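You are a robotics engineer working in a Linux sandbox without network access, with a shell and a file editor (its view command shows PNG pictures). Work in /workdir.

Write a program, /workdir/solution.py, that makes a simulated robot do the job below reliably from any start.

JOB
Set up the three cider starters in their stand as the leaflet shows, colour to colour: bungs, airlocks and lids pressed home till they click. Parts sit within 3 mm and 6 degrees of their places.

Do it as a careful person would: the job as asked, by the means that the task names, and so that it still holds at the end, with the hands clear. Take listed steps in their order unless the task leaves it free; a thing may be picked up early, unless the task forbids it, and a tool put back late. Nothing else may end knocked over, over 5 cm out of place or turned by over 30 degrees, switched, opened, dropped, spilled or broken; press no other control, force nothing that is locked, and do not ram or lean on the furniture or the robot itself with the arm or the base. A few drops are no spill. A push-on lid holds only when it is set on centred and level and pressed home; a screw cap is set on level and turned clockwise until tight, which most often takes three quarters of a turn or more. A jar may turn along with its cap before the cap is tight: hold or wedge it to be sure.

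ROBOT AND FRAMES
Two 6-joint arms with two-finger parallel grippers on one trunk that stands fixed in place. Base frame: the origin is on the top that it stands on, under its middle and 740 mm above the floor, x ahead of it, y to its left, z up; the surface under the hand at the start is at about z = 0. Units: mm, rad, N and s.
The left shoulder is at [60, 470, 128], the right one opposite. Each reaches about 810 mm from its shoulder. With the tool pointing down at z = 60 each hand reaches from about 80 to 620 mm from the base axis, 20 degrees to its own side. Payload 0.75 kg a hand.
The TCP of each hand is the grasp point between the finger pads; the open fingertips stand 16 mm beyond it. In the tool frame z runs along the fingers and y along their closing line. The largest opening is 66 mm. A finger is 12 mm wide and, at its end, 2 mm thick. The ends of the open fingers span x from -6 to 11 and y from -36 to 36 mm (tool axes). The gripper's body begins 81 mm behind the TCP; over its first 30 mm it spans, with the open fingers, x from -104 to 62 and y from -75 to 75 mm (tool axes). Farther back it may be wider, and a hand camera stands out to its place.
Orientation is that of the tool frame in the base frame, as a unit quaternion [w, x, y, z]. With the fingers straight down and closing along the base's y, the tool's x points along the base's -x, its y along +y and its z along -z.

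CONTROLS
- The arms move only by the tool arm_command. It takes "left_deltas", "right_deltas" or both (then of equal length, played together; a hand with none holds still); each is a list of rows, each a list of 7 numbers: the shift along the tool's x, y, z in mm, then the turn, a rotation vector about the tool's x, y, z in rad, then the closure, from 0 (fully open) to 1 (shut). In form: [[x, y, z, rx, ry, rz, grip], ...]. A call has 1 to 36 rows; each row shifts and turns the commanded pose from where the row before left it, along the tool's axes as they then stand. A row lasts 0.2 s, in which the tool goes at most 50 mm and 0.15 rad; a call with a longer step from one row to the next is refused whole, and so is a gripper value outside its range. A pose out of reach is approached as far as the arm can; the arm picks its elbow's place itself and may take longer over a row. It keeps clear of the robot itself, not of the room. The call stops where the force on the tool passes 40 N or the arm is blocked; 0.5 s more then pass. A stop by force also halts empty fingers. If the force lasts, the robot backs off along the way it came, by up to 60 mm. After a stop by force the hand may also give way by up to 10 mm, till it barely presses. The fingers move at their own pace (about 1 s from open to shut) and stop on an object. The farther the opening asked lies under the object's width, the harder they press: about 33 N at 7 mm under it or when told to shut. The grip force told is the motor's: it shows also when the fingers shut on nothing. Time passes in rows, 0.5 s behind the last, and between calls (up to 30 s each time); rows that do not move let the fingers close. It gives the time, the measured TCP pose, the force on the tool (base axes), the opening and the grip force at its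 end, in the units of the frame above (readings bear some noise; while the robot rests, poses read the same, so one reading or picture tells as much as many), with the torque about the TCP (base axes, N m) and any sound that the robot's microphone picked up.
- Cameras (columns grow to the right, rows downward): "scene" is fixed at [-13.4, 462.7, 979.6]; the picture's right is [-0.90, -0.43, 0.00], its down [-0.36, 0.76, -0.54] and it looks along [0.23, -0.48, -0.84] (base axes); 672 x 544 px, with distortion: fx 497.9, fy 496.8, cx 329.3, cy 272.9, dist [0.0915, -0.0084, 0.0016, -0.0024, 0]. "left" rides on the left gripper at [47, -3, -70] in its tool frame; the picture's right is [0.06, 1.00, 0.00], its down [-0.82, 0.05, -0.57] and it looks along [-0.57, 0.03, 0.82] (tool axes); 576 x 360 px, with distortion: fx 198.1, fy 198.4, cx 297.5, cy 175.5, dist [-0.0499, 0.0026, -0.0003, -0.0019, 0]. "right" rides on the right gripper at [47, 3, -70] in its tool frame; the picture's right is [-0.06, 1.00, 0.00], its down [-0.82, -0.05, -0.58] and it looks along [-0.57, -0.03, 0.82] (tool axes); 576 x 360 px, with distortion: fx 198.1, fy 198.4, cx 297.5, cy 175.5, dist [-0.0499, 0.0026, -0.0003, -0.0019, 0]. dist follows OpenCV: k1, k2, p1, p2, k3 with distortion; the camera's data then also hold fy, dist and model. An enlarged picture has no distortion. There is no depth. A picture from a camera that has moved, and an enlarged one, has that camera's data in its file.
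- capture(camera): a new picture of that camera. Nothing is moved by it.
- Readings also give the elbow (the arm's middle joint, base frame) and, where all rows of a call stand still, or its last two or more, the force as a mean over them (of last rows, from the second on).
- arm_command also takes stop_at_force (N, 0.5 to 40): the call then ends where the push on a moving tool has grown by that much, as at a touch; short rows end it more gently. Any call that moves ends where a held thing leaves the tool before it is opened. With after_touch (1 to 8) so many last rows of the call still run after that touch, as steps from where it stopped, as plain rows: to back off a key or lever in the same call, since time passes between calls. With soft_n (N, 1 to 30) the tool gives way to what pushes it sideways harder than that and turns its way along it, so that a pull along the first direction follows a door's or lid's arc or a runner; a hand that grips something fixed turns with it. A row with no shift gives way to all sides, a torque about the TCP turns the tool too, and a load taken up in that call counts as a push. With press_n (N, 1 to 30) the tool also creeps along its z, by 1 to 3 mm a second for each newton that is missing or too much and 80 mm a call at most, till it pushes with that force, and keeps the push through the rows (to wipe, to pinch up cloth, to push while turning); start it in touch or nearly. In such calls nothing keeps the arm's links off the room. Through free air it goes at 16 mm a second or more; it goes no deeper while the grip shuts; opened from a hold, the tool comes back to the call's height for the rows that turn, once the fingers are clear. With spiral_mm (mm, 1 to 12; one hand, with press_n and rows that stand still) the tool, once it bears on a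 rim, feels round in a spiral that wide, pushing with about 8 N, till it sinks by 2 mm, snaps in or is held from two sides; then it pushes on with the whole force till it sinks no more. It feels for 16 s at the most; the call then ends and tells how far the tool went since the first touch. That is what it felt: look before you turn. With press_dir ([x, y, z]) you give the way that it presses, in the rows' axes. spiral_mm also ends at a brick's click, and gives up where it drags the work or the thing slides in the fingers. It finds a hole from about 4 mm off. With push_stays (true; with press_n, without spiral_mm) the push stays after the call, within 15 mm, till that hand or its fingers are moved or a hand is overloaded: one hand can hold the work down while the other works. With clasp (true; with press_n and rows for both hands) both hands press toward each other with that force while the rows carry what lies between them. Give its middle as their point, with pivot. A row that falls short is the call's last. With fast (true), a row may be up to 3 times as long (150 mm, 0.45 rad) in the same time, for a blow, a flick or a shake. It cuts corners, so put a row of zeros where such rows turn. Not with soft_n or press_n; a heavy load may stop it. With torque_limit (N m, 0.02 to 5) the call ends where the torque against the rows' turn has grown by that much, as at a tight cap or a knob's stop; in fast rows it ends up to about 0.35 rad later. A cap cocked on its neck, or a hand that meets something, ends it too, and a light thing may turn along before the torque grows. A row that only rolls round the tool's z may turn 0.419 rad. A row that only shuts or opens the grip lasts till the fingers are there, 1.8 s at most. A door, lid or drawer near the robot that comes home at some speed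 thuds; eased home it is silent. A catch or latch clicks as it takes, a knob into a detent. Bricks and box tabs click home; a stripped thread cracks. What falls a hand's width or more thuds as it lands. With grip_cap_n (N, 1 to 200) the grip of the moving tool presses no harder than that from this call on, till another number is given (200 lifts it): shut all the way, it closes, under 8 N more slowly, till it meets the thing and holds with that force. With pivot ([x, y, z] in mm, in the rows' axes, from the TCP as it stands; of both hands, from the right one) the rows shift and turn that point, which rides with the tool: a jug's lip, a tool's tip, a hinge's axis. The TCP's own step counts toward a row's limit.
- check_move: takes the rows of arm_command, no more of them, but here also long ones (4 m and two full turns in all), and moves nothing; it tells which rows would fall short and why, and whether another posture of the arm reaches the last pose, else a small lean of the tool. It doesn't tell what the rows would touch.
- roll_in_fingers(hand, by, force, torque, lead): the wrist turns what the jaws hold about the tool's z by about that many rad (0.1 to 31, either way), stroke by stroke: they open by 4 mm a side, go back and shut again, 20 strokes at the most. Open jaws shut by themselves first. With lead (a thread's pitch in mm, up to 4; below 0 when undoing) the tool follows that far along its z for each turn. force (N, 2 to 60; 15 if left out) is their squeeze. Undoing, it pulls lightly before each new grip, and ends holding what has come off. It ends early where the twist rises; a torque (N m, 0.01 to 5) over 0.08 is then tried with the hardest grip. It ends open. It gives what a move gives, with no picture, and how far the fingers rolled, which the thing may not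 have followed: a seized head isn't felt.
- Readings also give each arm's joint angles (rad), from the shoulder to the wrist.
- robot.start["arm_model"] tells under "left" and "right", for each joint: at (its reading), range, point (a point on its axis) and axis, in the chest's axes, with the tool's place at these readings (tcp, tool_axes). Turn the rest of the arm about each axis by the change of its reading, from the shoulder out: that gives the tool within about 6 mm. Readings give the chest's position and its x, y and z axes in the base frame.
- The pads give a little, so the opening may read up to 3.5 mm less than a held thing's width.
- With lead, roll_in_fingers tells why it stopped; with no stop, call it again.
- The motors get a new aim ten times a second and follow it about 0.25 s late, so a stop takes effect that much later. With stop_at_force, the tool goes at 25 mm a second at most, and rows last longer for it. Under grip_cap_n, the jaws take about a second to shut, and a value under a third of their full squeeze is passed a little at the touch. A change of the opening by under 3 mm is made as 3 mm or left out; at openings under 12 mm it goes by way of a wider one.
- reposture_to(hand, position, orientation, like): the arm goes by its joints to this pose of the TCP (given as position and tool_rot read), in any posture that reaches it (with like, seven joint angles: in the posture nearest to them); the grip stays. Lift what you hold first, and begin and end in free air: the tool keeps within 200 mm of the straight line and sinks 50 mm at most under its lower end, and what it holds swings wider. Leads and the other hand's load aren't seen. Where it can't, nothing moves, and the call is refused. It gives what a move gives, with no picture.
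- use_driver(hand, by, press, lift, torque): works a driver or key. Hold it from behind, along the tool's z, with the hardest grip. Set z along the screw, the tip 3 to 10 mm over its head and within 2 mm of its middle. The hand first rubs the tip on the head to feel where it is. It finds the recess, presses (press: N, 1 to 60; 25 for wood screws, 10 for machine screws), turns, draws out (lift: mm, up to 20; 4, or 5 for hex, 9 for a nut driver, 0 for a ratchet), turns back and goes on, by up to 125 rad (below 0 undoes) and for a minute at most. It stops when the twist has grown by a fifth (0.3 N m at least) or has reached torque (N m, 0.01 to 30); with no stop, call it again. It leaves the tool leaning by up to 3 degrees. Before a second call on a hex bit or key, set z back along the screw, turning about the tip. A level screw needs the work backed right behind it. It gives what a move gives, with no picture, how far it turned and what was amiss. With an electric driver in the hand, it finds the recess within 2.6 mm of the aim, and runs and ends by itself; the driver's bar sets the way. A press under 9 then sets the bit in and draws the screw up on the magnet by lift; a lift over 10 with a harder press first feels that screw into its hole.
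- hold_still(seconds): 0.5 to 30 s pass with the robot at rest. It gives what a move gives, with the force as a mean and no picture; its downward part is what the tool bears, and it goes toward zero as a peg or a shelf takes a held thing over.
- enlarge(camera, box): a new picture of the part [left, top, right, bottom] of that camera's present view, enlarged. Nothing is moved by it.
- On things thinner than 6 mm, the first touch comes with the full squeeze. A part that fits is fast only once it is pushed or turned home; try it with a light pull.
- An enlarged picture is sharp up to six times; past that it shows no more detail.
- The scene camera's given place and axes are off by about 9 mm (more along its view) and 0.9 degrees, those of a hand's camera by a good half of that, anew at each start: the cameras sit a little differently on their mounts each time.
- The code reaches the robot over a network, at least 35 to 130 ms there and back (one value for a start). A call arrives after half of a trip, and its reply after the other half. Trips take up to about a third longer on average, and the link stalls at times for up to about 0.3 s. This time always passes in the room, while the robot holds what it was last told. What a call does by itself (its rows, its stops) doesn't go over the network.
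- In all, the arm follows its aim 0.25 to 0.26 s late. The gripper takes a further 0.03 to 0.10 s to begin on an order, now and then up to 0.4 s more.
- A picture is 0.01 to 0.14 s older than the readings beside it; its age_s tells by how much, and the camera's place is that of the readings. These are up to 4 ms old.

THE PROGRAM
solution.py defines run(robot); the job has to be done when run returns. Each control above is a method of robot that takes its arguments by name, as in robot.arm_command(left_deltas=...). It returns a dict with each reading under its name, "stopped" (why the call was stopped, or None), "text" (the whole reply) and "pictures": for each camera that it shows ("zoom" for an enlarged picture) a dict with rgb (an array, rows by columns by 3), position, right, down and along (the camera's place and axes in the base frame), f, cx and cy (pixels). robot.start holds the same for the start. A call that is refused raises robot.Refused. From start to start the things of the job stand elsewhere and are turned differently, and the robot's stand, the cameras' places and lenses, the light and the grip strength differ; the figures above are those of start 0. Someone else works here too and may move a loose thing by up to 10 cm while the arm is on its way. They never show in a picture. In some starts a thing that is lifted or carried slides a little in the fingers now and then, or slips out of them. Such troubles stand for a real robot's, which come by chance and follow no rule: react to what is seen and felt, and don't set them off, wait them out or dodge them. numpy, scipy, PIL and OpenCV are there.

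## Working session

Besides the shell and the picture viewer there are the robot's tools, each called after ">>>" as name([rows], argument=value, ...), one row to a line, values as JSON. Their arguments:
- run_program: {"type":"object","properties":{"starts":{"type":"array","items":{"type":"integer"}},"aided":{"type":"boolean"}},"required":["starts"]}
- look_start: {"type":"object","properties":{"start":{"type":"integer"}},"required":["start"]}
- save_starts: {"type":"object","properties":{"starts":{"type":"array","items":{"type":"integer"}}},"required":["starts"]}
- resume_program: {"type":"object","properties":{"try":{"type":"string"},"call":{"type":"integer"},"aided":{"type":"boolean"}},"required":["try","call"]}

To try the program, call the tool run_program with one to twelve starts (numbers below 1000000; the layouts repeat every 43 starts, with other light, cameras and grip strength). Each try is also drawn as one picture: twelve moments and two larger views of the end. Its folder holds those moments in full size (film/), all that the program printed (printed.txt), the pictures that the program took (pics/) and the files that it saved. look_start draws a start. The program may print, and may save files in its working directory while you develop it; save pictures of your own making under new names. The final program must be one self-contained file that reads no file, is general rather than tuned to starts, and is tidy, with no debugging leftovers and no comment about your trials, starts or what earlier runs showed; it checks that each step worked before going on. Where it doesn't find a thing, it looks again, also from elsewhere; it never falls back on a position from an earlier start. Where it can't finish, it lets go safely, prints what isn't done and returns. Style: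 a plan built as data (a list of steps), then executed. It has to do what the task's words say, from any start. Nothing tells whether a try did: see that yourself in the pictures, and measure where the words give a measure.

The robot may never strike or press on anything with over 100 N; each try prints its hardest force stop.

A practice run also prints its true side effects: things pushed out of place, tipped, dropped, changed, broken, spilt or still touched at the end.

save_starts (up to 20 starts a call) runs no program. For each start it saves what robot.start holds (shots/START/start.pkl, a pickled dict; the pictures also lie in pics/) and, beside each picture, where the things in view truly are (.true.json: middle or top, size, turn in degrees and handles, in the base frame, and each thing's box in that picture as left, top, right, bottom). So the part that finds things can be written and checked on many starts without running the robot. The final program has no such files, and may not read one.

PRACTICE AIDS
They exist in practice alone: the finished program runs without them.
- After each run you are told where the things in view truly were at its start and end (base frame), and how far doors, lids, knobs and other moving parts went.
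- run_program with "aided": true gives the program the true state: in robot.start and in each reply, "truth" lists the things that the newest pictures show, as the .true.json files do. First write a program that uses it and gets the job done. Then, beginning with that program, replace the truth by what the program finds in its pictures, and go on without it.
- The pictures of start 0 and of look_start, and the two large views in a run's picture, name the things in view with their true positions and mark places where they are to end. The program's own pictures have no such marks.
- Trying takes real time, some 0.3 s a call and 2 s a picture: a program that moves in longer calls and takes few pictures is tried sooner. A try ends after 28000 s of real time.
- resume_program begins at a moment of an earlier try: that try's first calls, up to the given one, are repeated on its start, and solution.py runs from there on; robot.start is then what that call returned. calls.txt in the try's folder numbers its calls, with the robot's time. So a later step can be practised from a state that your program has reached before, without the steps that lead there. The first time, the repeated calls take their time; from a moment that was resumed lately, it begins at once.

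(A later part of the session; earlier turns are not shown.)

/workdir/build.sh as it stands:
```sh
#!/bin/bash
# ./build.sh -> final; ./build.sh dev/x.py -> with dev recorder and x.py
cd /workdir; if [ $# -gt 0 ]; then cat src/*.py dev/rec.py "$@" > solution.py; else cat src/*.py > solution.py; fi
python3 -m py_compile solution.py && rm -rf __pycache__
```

```bash
cd /workdir && cat src/90_job.py
```

```text
# --------------------------------------------------------------------- job

class Job:
    """The skills that carry out the steps."""

    # How well a pose is known before a look (shift, turn).
    ON_TABLE = np.r_[4, 4, 0.5, 0.005, 0.005, 0.1]
    IN_SOCKET = np.r_[3, 3, 0.6, 0.002, 0.002, 0.002]
    IN_HAND = np.r_[1, 0.7, 1, 0.015, 0.03, 0.015]
    SLID = np.r_[4, 1, 4, 0.03, 0.15, 0.03]
    # Where a part that does not go in is tried next, from its place.
    PECKS = [0 * X] + [1.5 * heading(k * 0.8 * np.pi) for k in range(3)]
    TRIES = 6
    PRESS_TRIES = 3

    def __init__(self, robot):
        self.world = World(robot)
        self.heading_for = None, None

    # Moving about

    def travel(self, arm, goal):
        self.heading_for = arm, goal
        self.park(self.world.other(arm))
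        arm.follow(route(self.world, arm, goal), 0.6 if arm.held else 1.0)
        arm.wait()

    def park(self, arm):
        goal = self.world.station(arm, *World.PARK)
        if abs(arm.q - goal).max() > 0.1:
            arm.follow(route(self.world, arm, goal))

    def let_go(self, arm, opening):
        arm.relax()
        arm.set_opening(opening)
        arm.held = None
        arm.rise()

    # Looking

    def see_table(self, arm):
        """Checks that the small parts around the hand are where they were."""
        moved = self.world.notice_moves(self.hide_tall(arm, arm.look()))
        if moved:
            raise Trouble("the %s has been moved" % moved[0])

    def hide_tall(self, arm, view):
        """Masks the starters and the held part in a view."""
        for thing in self.world.parts:
            if thing.starter or thing is arm.held:
                view.block(bodies(thing.kind), thing.pose if thing.starter else arm.pose @ arm.in_hand)
        return view

    def fit_part(self, view, thing, guess, reach):
        edges = close_up(thing.kind, guess)
        start = best_shift([view], edges, thing.colour, guess, shifts_within(reach, 1), 3)
        return fit_shape([view], edges, thing.colour, guess, self.ON_TABLE, (8, 5, 3, 2), start)

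    def see_part(self, arm, thing, reach):
        """Measures a loose part that should lie within reach of its known place."""
        view = arm.zoom(place(thing.pose, surface(thing.kind)))
        fit = self.fit_part(view, thing, thing.pose, reach)
        if thing.fell and thing.kind in ("bell", "lid"):
            other = self.fit_part(view, thing, thing.pose @ frame(rotation=DOWN), reach)
            if other.support > 0.5 and other.merit > 1.2 * fit.merit:
                thing.pose = resting(thing.kind, other.pose)
                raise Trouble("the %s is the other way round" % thing)
        if fit.support < 0.45 or fit.in_sight < 0.4:
            thing.lost = True
            raise Trouble("the %s is not where it was" % thing)
        rest = resting(thing.kind, fit.pose)
        thing.pose = nudge(rest, (fit.pose[2, 3] - rest[2, 3]) * Z)

    def see_held(self, arm):
        """Measures how the part sits in the hand.  Gives how far it has slid, in mm."""
        thing, before = arm.held, arm.in_hand
        squash = 1 if thing.kind == "bottle" else min((arm.opening + 1) / arm.grip.width, 1)
        edges = [edge.moved(scale=[1, squash, 1]) for edge in close_up(thing.kind, thing.pose)]
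        view = arm.zoom(place(arm.pose @ before, surface(thing.kind)))
        view.pose = arm.camera_in_hand()
        start = best_shift([view], edges, thing.colour, before, grid(span(-3, 3, 0.5), span(-2, 2, 0.5), [0]), 3)
        fit = fit_shape([view], edges, thing.colour, before, self.IN_HAND, (8, 5, 3, 2), start)
        needed = max(fit.support + 0.15, 0.5)
        for turn in span(-0.9, 0.9, 0.15) if fit.support < 0.6 else ():
            guess = nudge(before, turn=turn * Y)
            guess = best_shift([view], edges, thing.colour, guess, grid(span(-14, 14, 1), [0], span(-14, 14, 2)), 3)
            other = fit_shape([view], edges, thing.colour, guess, self.SLID, (8, 5, 3, 2))
            if other.support > max(fit.support, needed) and other.in_sight > 0.4:
                fit = other
        if fit.support > 0.45:
            arm.hold(thing, fit.pose)
        return max(norm(origin(arm.in_hand) - origin(before)), 40 * norm(axis(arm.in_hand) - axis(before)))

    def see_stand(self, arm):
        world, edges = self.world, CLOSE_UPS["stand"]
        view = self.hide_tall(arm, arm.look())
        start = best_shift([view], edges, None, world.stand.pose, shifts_within(6, 1))
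        fit = fit_shape([view], edges, None, world.stand.pose, [4, 4, 0.5, 0.002, 0.002, 0.03], (4, 3, 2), start)
        if fit.in_sight < 0.1:
            raise Trouble("the stand is out of sight")
        if fit.support < 0.4:
            world.stand.lost = True
            raise Trouble("the stand is not where it was")
        world.move_stand(fit.pose)

    def see_starter(self, arm, colour):
        """Measures where a starter's top is, and checks that its topmost part is there."""
        world = self.world
        top = world.starter(colour)[-1]
        foot, edges = frame(world.feet[colour]), STARTERS[top.kind]
        view = arm.zoom(place(foot, np.vstack([edge.points for edge in edges])))
        if arm.held:
            view.block(bodies(arm.held.kind), arm.pose @ arm.in_hand)
        start = best_shift([view], edges, colour, foot, shifts_within(7, 0.7), 3)
        fit = fit_shape([view], edges, colour, frame(origin(foot) * [1, 1, 0]), self.IN_SOCKET, (8, 5, 3, 2), start)
        checks_bell = top.kind in ("bell", "lid") and not top.home
        white = bell_showing(view, fit.pose) if checks_bell else 0
        if fit.in_sight < 0.15 or white is None:
            raise Trouble("the %s is out of sight" % top)
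        if fit.support < 0.4 or checks_bell and (white > 0.4) != (top.kind == "bell"):
            if top.doubted and not top.home:
                top.starter, top.clicked, top.lost, top.fell = None, False, True, True
                top.pose = resting(top.kind, top.pose)
            else:
                world.stand.lost = fit.support < 0.4
            top.doubted = not top.doubted
            raise Trouble("the %s does not sit as it should" % top)
        top.doubted = False
        world.move_starter(colour, origin(fit.pose))

    def spot_part(self, arm, view, thing):
        """Looks closely at whatever in a view could be a lost part, resting in any way."""
        for pixel in self.world.suspects(view, thing):
            guesses = likely_rests(view, thing.kind, thing.colour, pixel)
            close = arm.zoom(np.vstack([place(guess, surface(thing.kind)) for guess in guesses]))
            fit = max((self.fit_part(close, thing, guess, 3) for guess in guesses), key=lambda fit: fit.merit)
            sure = fit.support > 0.55 and banded(close, fit.pose, thing.colour) if thing.kind == "bottle" else fit.support > 0.7
            if sure and fit.in_sight > 0.6 and not self.world.taken(thing.kind, fit.pose):
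                thing.found(resting(thing.kind, fit.pose))
                thing.fell |= thing.askew()
                return

    def search(self, thing):
        """Looks for a lost thing from one place after another."""
        world, views = self.world, []
        for arm, q in world.lookouts(thing):
            with suppress(Trouble):
                self.travel(arm, q)
                views.append(arm.look())
                if thing in world.fixtures:
                    world.find_fixture(views, thing)
                else:
                    self.spot_part(arm, views[-1], thing)
            if not thing.lost:
                return
        raise Trouble("the %s is nowhere to be seen" % thing)

    # Handling

    def pick(self, thing, colour, direct):
        way = plan_pick(self.world, thing, self.world.goal(thing.kind, colour), direct)
        arm = way.arm
        arm.grip = way.grip
        arm.set_opening(way.grip.opening)
        self.travel(arm, way.above)
        self.see_table(arm)
        self.see_part(arm, thing, 8)
        arm.descend(thing.pose @ way.hand, (28,))
        arm.wait()
        self.see_part(arm, thing, 3)
        arm.descend(thing.pose @ way.hand, (10, 0))
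        arm.set_opening(0, way.grip.squeeze)
        arm.wait()
        if not arm.grips():
            raise Trouble("the fingers missed the %s" % thing)
        pose = inverse(arm.pose) @ thing.pose
        arm.hold(thing, frame(origin(pose) * [1, 0, 1], rot(swing(axis(pose), unit(axis(pose) * [1, 0, 1]))) @ pose[:3, :3]))
        arm.rise()
        self.see_held(arm)

    def put(self, arm, colour, direct):
        """Takes the held part into its starter, or to the table on its way there.  With no colour, just sets it down."""
        thing, goal = arm.held, self.world.goal(arm.held.kind, colour) if colour else None
        way = plan_put(self.world, arm, goal, direct)
        self.travel(arm, way.above)
        if way.pose is goal:
            arm.look()
        else:
            self.see_table(arm)
        if self.see_held(arm) > 4:
            raise Trouble("the %s slid in the fingers" % thing)
        if way.pose is goal:
            self.insert(arm, colour)
        else:
            arm.descend(arm.aim(way.pose), (25, 12, 6))
            arm.lower(arm.aim(way.pose), -4, 1.0)
            thing.found(resting(thing.kind, arm.pose @ arm.in_hand))
            self.let_go(arm, arm.grip.opening)

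    def insert(self, arm, colour):
        world, thing, fitting = self.world, arm.held, FITTINGS[arm.held.kind]
        leaning = abs(arm.grip.lean) > 32
        sight = fitting.entry + 7 if leaning else fitting.let_go + HOVER
        for peck in self.PECKS:
            if leaning or peck.any():
                arm.descend(arm.aim(world.seat(thing.kind, colour)), (sight + 10, sight))
                arm.wait()
            if peck.any():
                self.see_held(arm)
            if thing.kind == "bottle":
                self.see_stand(arm)
            else:
                self.see_starter(arm, colour)
            hand = nudge(arm.aim(world.seat(thing.kind, colour)), peck)
            arm.descend(hand, [fitting.entry + h for h in (20, 9, 3) if fitting.entry + h < sight - 3])
            if arm.lower(hand, fitting.let_go) < (fitting.entry + fitting.let_go) / 2:
                break
            arm.relax()
        else:
            raise Trouble("the %s does not go in" % thing)
        thing.starter, thing.pose, thing.presses = colour, world.seat(thing.kind, colour), 0
        if fitting.push:
            arm.push_home(hand, fitting.push)
        self.let_go(arm, arm.grip.width + 6 if thing.kind == "bell" else arm.grip.opening)
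        if not self.needs_press(thing):
            self.see_starter(arm, colour)
            thing.home = True

    def needs_press(self, thing):
        thing.clicked |= any(arm.clicked for arm in self.world.arms)
        return thing.kind in PRESSES and not thing.clicked and thing.presses < self.PRESS_TRIES

    def finish(self, thing):
        """Checks a part that sits in its starter, and presses it home if it needs that."""
        way = plan_press(self.world, thing)
        arm = way.arm
        arm.grip = way.grip
        arm.set_opening(way.grip.opening)
        self.travel(arm, way.above)
        self.see_starter(arm, thing.starter)
        if self.needs_press(thing):
            hand = thing.pose @ way.hand
            arm.descend(hand, (22, 10, 1 if way.grip.squeeze else 7))
            if way.grip.squeeze:
                arm.set_opening(0, way.grip.squeeze)
            arm.push_home(hand, np.inf)
            thing.presses += 1
            self.let_go(arm, way.grip.opening)
            if self.needs_press(thing):
                raise Trouble("the %s does not click" % thing)
            self.see_starter(arm, thing.starter)
        thing.home = True

    # Getting over mishaps

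    def recover(self, arm):
        """Finds out what a hand still holds, and takes it up into the clear."""
        arm.wait()
        if arm.held and (arm.held.starter or not arm.grips()):
            self.world.drop(arm)
        if not arm.held and arm.closure == 1:
            self.let_go(arm, arm.grip.opening)
        elif self.world.travel_room(arm, arm.q[None])[0] < 15:
            arm.rise()

    def attempt(self, skill, *arguments):
        try:
            skill(*arguments)
        except (Trouble, np.linalg.LinAlgError) as trouble:
            print("Trouble:", trouble)
            self.world.mishaps.append(self.heading_for)
            for arm in self.world.arms:
                with suppress(Trouble):
                    self.recover(arm)

    def advance(self, thing, colour, direct):
        """Does the next thing that brings a part nearer to its place, whatever state it is in."""
        world = self.world
        holder = next((arm for arm in world.arms if arm.held), None)
        if holder:
            self.put(holder, None if world.stand.lost else colour, direct and not world.stand.lost)
        elif world.stand.lost or thing.lost:
            self.search(world.stand if world.stand.lost else thing)
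        elif thing.starter:
            self.finish(thing)
        else:
            self.pick(thing, colour, direct)

    def work(self, thing, done, colour=None, direct=False):
        """Works on one thing until it is done or has failed too often, and ends with empty hands."""
        world = self.world
        world.mishaps = []
        for arm in world.arms:
            arm.clicked = False
        for _ in range(5 * self.TRIES):
            if len(world.mishaps) >= self.TRIES or not any(arm.held for arm in world.arms) and done():
                break
            self.attempt(self.advance, thing, colour, direct)
        for arm in world.arms:
            for skill in [self.set_down] * self.TRIES + [self.let_down] * 2:
                if arm.held:
                    self.attempt(skill, arm)

    def set_down(self, arm):
        self.put(arm, None, False)

    def let_down(self, arm):
        """Lowers the held part onto whatever is below it."""
        floor = nudge(arm.pose, -arm.pose[2, 3] * Z)
        for _ in range(4):
            arm.lower(floor, 0, 1.0)
        self.world.drop(arm)
        self.let_go(arm, arm.grip.opening)

    # The steps of the plan; each tells whether the next may follow

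    def survey(self):
        """Calibrates the arms and finds everything."""
        world = self.world
        world.first_survey()
        self.work(world.stand, lambda: not world.stand.lost)
        for thing in world.fixtures + world.parts:
            if thing.lost and not world.stand.lost:
                self.attempt(self.search, thing)
        return not world.stand.lost

    def make_room(self):
        """Moves those small parts to the free table that the starters would hem in."""
        for thing, colour in zip(self.world.parts, COLOURS * len(KINDS)):
            if thing.kind != "bottle" and not thing.lost:
                self.work(thing, lambda: not thing.lost and not hemmed_in(self.world, thing), colour)
        return True

    def part_for(self, kind, colour):
        seat = self.world.seat(kind, colour)
        fitting = [t for t in self.world.parts if t.kind == kind and t.colour in (colour, "white") and t.starter in (colour, None)]
        return min(fitting, key=lambda t: (not t.starter, np.inf if t.lost else apart(t.pose, seat)))

    def fit_all(self, kind):
        """Brings the three parts of a kind home; one that fails is tried again after the others."""
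        for colour in plan_order(self.world, kind) * 3:
            thing = self.part_for(kind, colour)
            self.work(thing, lambda: thing.home, colour, True)
        return all(thing.home for thing in self.world.parts if thing.kind == kind)

    def withdraw(self):
        for arm in self.world.arms * 3:
            self.attempt(self.park, arm)

    def report(self):
        undone = ["%s (%s)" % (t, "no click heard" if t.home else "not fitted") for t in self.world.parts
                  if not t.home or t.kind in PRESSES and not t.clicked]
        print("Not done: " + ", ".join(undone) if undone else "All three starters are set up.")


def run(robot):
    job = Job(robot)
    for step, *details in PLAN:
        if not getattr(job, step)(*details):
            break
    job.withdraw()
    job.report()
```

```bash
cd /workdir && cat src/70_world.py
```

```text
# ------------------------------------------------------------------- world

@dataclass(eq=False)
class Thing:
    kind: str
    colour: str = None
    pose: np.ndarray = None   # where it was last seen
    lost: bool = True
    fell: bool = False        # so it may rest in any way
    starter: str = None       # the colour of the starter in which it sits
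    doubted: bool = False     # the last look did not find it there
    presses: int = 0
    clicked: bool = False
    home: bool = False

    def __str__(self):
        return self.kind if self.colour in (None, "white") else "%s %s" % (self.colour, self.kind)

    def found(self, pose):
        self.pose, self.lost = pose, False

    def askew(self):
        return abs(np.degrees(tilt(self.pose)) - RESTS[self.kind][0][0]) > 30


def resting(kind, pose):
    """The nearest pose in which a thing of this kind rests on the table."""
    degrees, z = min(RESTS[kind], key=lambda rest: abs(rest[0] - np.degrees(tilt(pose))))
    along = axis(pose) if 0 < degrees < 180 else pose[:3, 0]
    return frame([pose[0, 3], pose[1, 3], z], rot(np.arctan2(along[1], along[0]) * Z) @ rot(np.radians(degrees) * Y))


def apart(a, b):
    """How far two poses are apart, seen from above."""
    return norm((origin(a) - origin(b))[:2])


def clusters(found, radius):
    """Groups finds (score, view, fit) by place, the best supported group first."""
    while found:
        spots = np.array([origin(fit.pose)[:2] for _, _, fit in found])
        near = norm(spots[:, None] - spots) < radius
        weights = np.array([score for score, _, _ in found]) ** 6
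        members = near[np.argmax(near @ weights)]
        yield sorted((f for f, member in zip(found, members) if member), key=lambda f: -f[0])
        found = [f for f, member in zip(found, members) if not member]


class World:
    """What is known of the things and the room, and the looking that finds it out."""

    # Hand poses, for the left arm and mirrored for the right one: bearing and distance from the
    # shoulder, height, and the hand's yaw, lean and sideways tip.
    PARK = (0.2, 250, 250, 0, 0, 0)
    SURVEY = [(0.4, 280, 230, -0.6, -0.4, -0.2), (0.3, 250, 290, -1.5, 0.4, -0.2), (0.5, 420, 280, -1.3, 0.4, 0),
              (1.6, 290, 230, -2.1, -0.2, -0.2), (1.1, 440, 280, -1.2, -0.6, -0.2), (0.8, 480, 260, 2.1, -0.5, 0.2),
              (0.8, 410, 280, 1.7, -0.5, -0.1), (0.15, 250, 270, 1.1, 0.3, 0), (0.3, 260, 260, 0.7, -0.3, 0)]
    SCATTER = (0.3, 50, 15, 0.6, 0.15, 0.1)
    WALL_HEIGHT = 290
    FINGER_BOX = (168, 90, 428, 252)
    ON_TABLE = np.r_[100, 100, 0.1, 1e-3, 1e-3, 0.5]

    def __init__(self, robot):
        self.arms = [Arm(robot, name) for name in HANDS]
        self.fixtures = self.stand, self.holder, self.leaflet = [Thing("stand"), Thing("holder"), Thing("leaflet")]
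        self.parts = [Thing(kind, "white" if kind == "bell" else colour) for kind in KINDS for colour in COLOURS]
        self.walls = np.array([660.0, 600.0, -560.0])
        self.sightings = []
        self.feet = {}
        self.imagined = []
        self.mishaps = []
        self.random = np.random.default_rng(0)

    def other(self, arm):
        return self.arms[self.arms.index(arm) - 1]

    @staticmethod
    def station(arm, bearing, reach, height, yaw, lean, tip):
        s = -arm.side
        pose = frame(arm.chain.shoulder * [1, 1, 0] + reach * heading(s * bearing) + height * Z,
                     hand_pose(s * (bearing + yaw), lean) @ rot(s * tip * X))
        return arm.joints(pose)

    # The first look round

    def first_survey(self):
        views = []
        for arm in self.arms:
            self.visit(arm, self.PARK)
        for arm in self.arms:
            fingers = 0
            for spot in self.SURVEY:
                self.visit(arm, spot)
                views.append(arm.look())
                if fingers < 2:
                    fingers += self.see_fingers(arm)
            self.visit(arm, self.PARK)
        self.first_calibration(views)
        self.find_walls(views)
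        for thing in self.fixtures:
            self.find_fixture(views, thing)
        self.find_bottles(views)
        self.find_small_parts(views)

    def visit(self, arm, spot):
        with suppress(Trouble):
            arm.follow([self.station(arm, *spot)])
        arm.wait()

    def see_fingers(self, arm):
        """Finds the open fingers in the hand's own picture, which tells where its camera sits."""
        view = arm.look(self.FINGER_BOX)
        view.pose = arm.camera_in_hand()
        edges = finger_edges(arm.opening)
        guess = best_shift([view], edges, None, frame(), grid(span(-18, 18, 1.5), span(-18, 18, 1.5), span(-16, 16, 8)), 4)
        fit = fit_shape([view], edges, None, guess, [5, 5, 8, 0.02, 0.02, 0.03], (12, 8, 5, 3, 2))
        if fit.support > 0.85:
            self.sightings.append(Sighting(view, Landmark(frame(), np.r_[[0.1] * 3, [1e-3] * 3], False), fit, True))
        return fit.support > 0.85

    def first_calibration(self, views):
        """Calibrates the arms on the small parts: first roughly on the coloured ones, then on all."""
        fingers = list(self.sightings)
        for doubt, radius, limits in (((8, 0.05), 90, (60, 40, 25, 15, 10, 7, 5, 4, 3)), ((2, 0.015), 15, (6, 4, 3, 3))):
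            self.sightings = list(fingers)
            found = [(kind, colour, (score, view, fit)) for view in views for score, kind, colour, fit in small_parts(view, doubt)
                     if score > 0.7 and (kind != "bell" or radius < 50)]
            for key in dict.fromkeys(f[:2] for f in found):
                for group in list(clusters([f[2] for f in found if f[:2] == key], radius))[:3 if key[0] == "bell" else 1]:
                    landmark = Landmark(resting(key[0], group[0][2].pose), self.ON_TABLE)
                    self.sightings += [Sighting(view, landmark, fit) for _, view, fit in group]
            calibrate(self.arms, self.sightings, limits)
            for view in views:
                view.pose = view.arm.camera_pose(view.q)

    def find_walls(self, views):
        table = cv2.blur(top_view(views, ["table"], 0)["table"], (5, 5))
        xs, ys = TABLE
        ahead = np.percentile(table[:, abs(ys) < 560], 75, axis=1) < 0.6
        beside = np.percentile(table[(xs > 200) & (xs < 620)], 60, axis=0) < 0.6
        self.walls = np.array([min(xs[ahead & (xs > 600)], default=xs[-1]), min(ys[beside & (ys > 540)], default=ys[-1]),
                               max(ys[beside & (ys < -540)], default=ys[0])])

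    def find_fixture(self, views, thing):
        """Looks for the stand, the holder or the leaflet anywhere in the views."""
        score, pose = match(views, *PATTERNS[thing.kind])
        if score > PATTERN_SCORES[thing.kind]:
            thing.found(resting(thing.kind, pose))
            if thing is self.stand:
                fit = fit_shape(facing(views, thing.pose), OUTLINES["stand"], None, thing.pose, [5, 5, 0.1, 1e-3, 1e-3, 0.05])
                self.move_stand(fit.pose)

    def missing(self, kind, colour):
        return next((thing for thing in self.parts if thing.lost and (thing.kind, thing.colour) == (kind, colour)), None)

    def find_bottles(self, views):
        for _, colour, pose in bottles(views):
            thing = self.missing("bottle", colour)
            if thing and not self.taken("bottle", pose):
                thing.found(pose)

    def find_small_parts(self, views):
        seen = [(kind, colour, (score, view, fit)) for view in views for score, kind, colour, fit in small_parts(view) if score > 0.55]
        groups = [(sum(f[0] ** 6 for f in group), key, group) for key in dict.fromkeys(f[:2] for f in seen)
                  for group in clusters([f[2] for f in seen if f[:2] == key], 15)]
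        for weight, (kind, colour), group in sorted(groups, key=lambda g: -g[0]):
            thing, pose = self.missing(kind, colour), resting(kind, group[0][2].pose)
            if thing and weight > 0.08 and not self.taken(kind, pose):
                thing.found(resting(kind, fit_shape([f[1] for f in group], OUTLINES[kind], colour, pose, self.ON_TABLE, (3, 2)).pose))

    # Keeping track of things

    def standing(self):
        """The things that have a place and are not in a hand."""
        return [t for t in self.fixtures + self.parts if t.pose is not None and all(t is not arm.held for arm in self.arms)]

    def taken(self, kind, pose):
        """Whether something is known to be where a thing seems to be."""
        others = [t for t in self.standing() if not t.lost and t is not self.leaflet]
        return any(distance(t.kind, t.pose, origin(pose)) < (20 if kind == "bottle" else 5) for t in others)

    def notice_moves(self, view):
        """Follows the loose small parts that a view shows at new places, and gives them."""
        moved = []
        seen = [(kind, colour, fit) for score, kind, colour, fit in small_parts(view)
                if score > 0.75 and norm(view.local(origin(fit.pose))) < 300]
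        for kind, colour, fit in seen:
            gone = [t for t in self.standing() if (t.kind, t.colour) == (kind, colour) and not t.starter and not t.fell
                    and apart(t.pose, fit.pose) < 130 and all(apart(t.pose, other.pose) > 12 for _, _, other in seen)]
            if gone and not self.taken(kind, fit.pose):
                moved.append(min(gone, key=lambda t: apart(t.pose, fit.pose)))
                moved[-1].found(resting(kind, fit.pose))
        return moved

    def lookouts(self, thing):
        """Places from which to look for a lost thing, as (arm, joint readings); those that face its last place come first."""
        found = []
        for arm in self.arms:
            for spot in np.tile(self.SURVEY, (4, 1)) + self.random.normal(size=(4 * len(self.SURVEY), 6)) * self.SCATTER:
                q = self.station(arm, *spot)
                if arm.chain.room(q) > 0.1 and self.clearance(arm, q, 66) > 25:
                    cost = self.random.random() * (1 + 150 * len(self.mishaps))
                    if thing.pose is not None:
                        local = origin(inverse(arm.camera_pose(q)) @ thing.pose)
                        cost += norm(local) + 500 * norm(unit(local) - unit(np.array([0, -0.35, 1])))
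                    found.append((cost, arm, q))
        return [f[1:] for f in sorted(found, key=lambda f: f[0])[:12]]

    def suspects(self, view, thing):
        """The pixels at which a view shows a lost part's colour and nothing known, the nearest to its last place first."""
        ink = view.ink[thing.colour].copy()
        for kind, pose in self.obstacles([t for t in self.standing() if t.lost]):
            ink[cv2.dilate(np.uint8(view.silhouette(bodies(kind), pose)), np.ones((5, 5))) > 0] = 0
        found = [(0 if thing.pose is None else apart(thing.pose, frame(spot)), middle) for _, middle, spot, area in patches(view, ink)
                 if 120 < area < 9000 and TABLE[0][0] < spot[0] < self.walls[0] and self.walls[2] < spot[1] < self.walls[1]]
        return [middle for _, middle in sorted(found, key=lambda f: f[0])[:3]]

    def drop(self, arm):
        """Notes that a part has left the hand: into a starter that was waiting for it, or to somewhere unknown."""
        thing, pose, arm.held = arm.held, arm.pose @ arm.in_hand, None
        for colour in COLOURS:
            waiting = thing.colour in (colour, "white") and len(self.starter(colour)) == KINDS.index(thing.kind)
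            if waiting and apart(pose, self.seat(thing.kind, colour)) < 12:
                thing.starter, thing.pose, thing.doubted = colour, self.seat(thing.kind, colour), True
        if not thing.starter:
            thing.pose, thing.lost, thing.fell = resting(thing.kind, pose), True, True

    # The starters

    def move_stand(self, pose):
        self.stand.found(pose)
        for colour, x in SOCKETS.items():
            self.move_starter(colour, place(pose, np.array([[x, 4, -16]]))[0])

    def move_starter(self, colour, foot):
        self.feet[colour] = foot
        for thing in self.starter(colour):
            thing.pose = self.seat(thing.kind, colour)

    def starter(self, colour):
        """The parts that sit in one socket, from the bottom up."""
        return [thing for thing in self.parts if thing.starter == colour]

    def seat(self, kind, colour):
        return frame(self.feet[colour] + FITTINGS[kind].height * Z)

    def goal(self, kind, colour):
        return nudge(self.seat(kind, colour), FITTINGS[kind].let_go * Z)

    @contextmanager
    def imagine(self, kind, colours):
        """For a while, takes the earlier steps as done, and this one for these colours."""
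        self.imagined = [(k, self.seat(k, colour)) for k in KINDS[:KINDS.index(kind) + 1]
                         for colour in (colours if k == kind else COLOURS)]
        yield
        self.imagined = []

    # Clearance

    def obstacles(self, ignore=()):
        found = self.imagined + [("mast", frame())] + [("base", frame(arm.chain.shoulder * [1, 1, 0])) for arm in self.arms]
        for thing in self.standing():
            if thing is self.leaflet:
                found += [("leaflet", thing.pose @ frame(rotation=rot(LEAFLET_LEAN * Y))), ("prop", thing.pose @ frame(85 * X))]
            elif thing not in ignore:
                found.append(("lost stand" if thing is self.stand and thing.lost else thing.kind, thing.pose))
        return found

    def room_for(self, points, radii, ignore=()):
        """The least distance of each set of balls from the walls and the things, up to 60 mm."""
        x, y, z = np.moveaxis(points, -1, 0)
        low_walls = np.maximum(np.minimum(self.walls[0] - x, y - self.walls[2]), z - self.WALL_HEIGHT)
        room = np.minimum(np.minimum(low_walls, self.walls[1] - y) + 10, 60.0 + radii)
        for kind, pose in self.obstacles(ignore):
            size = max(norm(np.array(size)) + abs(height) for size, height in SOLIDS[kind])
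            near = (abs(x - pose[0, 3]) < size + 70) & (abs(y - pose[1, 3]) < size + 70) & (z < pose[2, 3] + size + 70)
            room[near] = np.minimum(room[near], distance(kind, pose, points[near]))
        return (room - radii).min(-1)

    def clearance(self, arm, q, opening, ignore=()):
        """How clear of the table and the things an arm is at the joint readings q."""
        points, radii = arm_balls(arm, q, opening)
        height = (points[..., 2] - radii).min(-1)
        return np.minimum.reduce([self.room_for(points, radii, ignore), 3.5 * height, height + 5])

    def travel_room(self, arm, q):
        """How clear an arm and its load are, also of the other arm; below zero where a bottle would tip."""
        room = self.clearance(arm, q, arm.opening)
        other = self.other(arm)
        (points, radii), (far, sizes) = ((p[..., -len(HAND_BALLS) - 7::2, :], r[-len(HAND_BALLS) - 7::2])
                                         for p, r in (arm_balls(arm, q, 0), arm_balls(other, other.q, 0)))
        room = np.minimum(room, (norm(points[..., None, :] - far) - radii[:, None] - sizes).min((-1, -2)) - 60)
        if arm.held:
            pose = arm.true_pose(q) @ arm.in_hand
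            points = place(pose, surface(arm.held.kind))
            room = np.minimum.reduce([room, self.room_for(points, 0), points[..., 2].min(-1)])
            if arm.held.kind == "bottle":
                room[tilt(pose) > max(0.25, 1.2 * tilt(arm.pose @ arm.in_hand))] = -100
        return room

    def misgivings(self, arm, q):
        """A cost for joint readings near those of a try that went wrong."""
        return sum(2 * ramp(-abs(q - at).max(-1), -0.6, -0.2) for who, at in self.mishaps if who is arm)
```

```bash
cd /workdir && ./build.sh dev/full.py && cp -r src old/src_020 && export OMP_NUM_THREADS=1 OPENBLAS_NUM_THREADS=1 && (nohup env FALL=1 python3 dev/simplan.py $(seq 0 19) > /tmp/fall.txt 2>&1 &)
```

```text
(no output)
```

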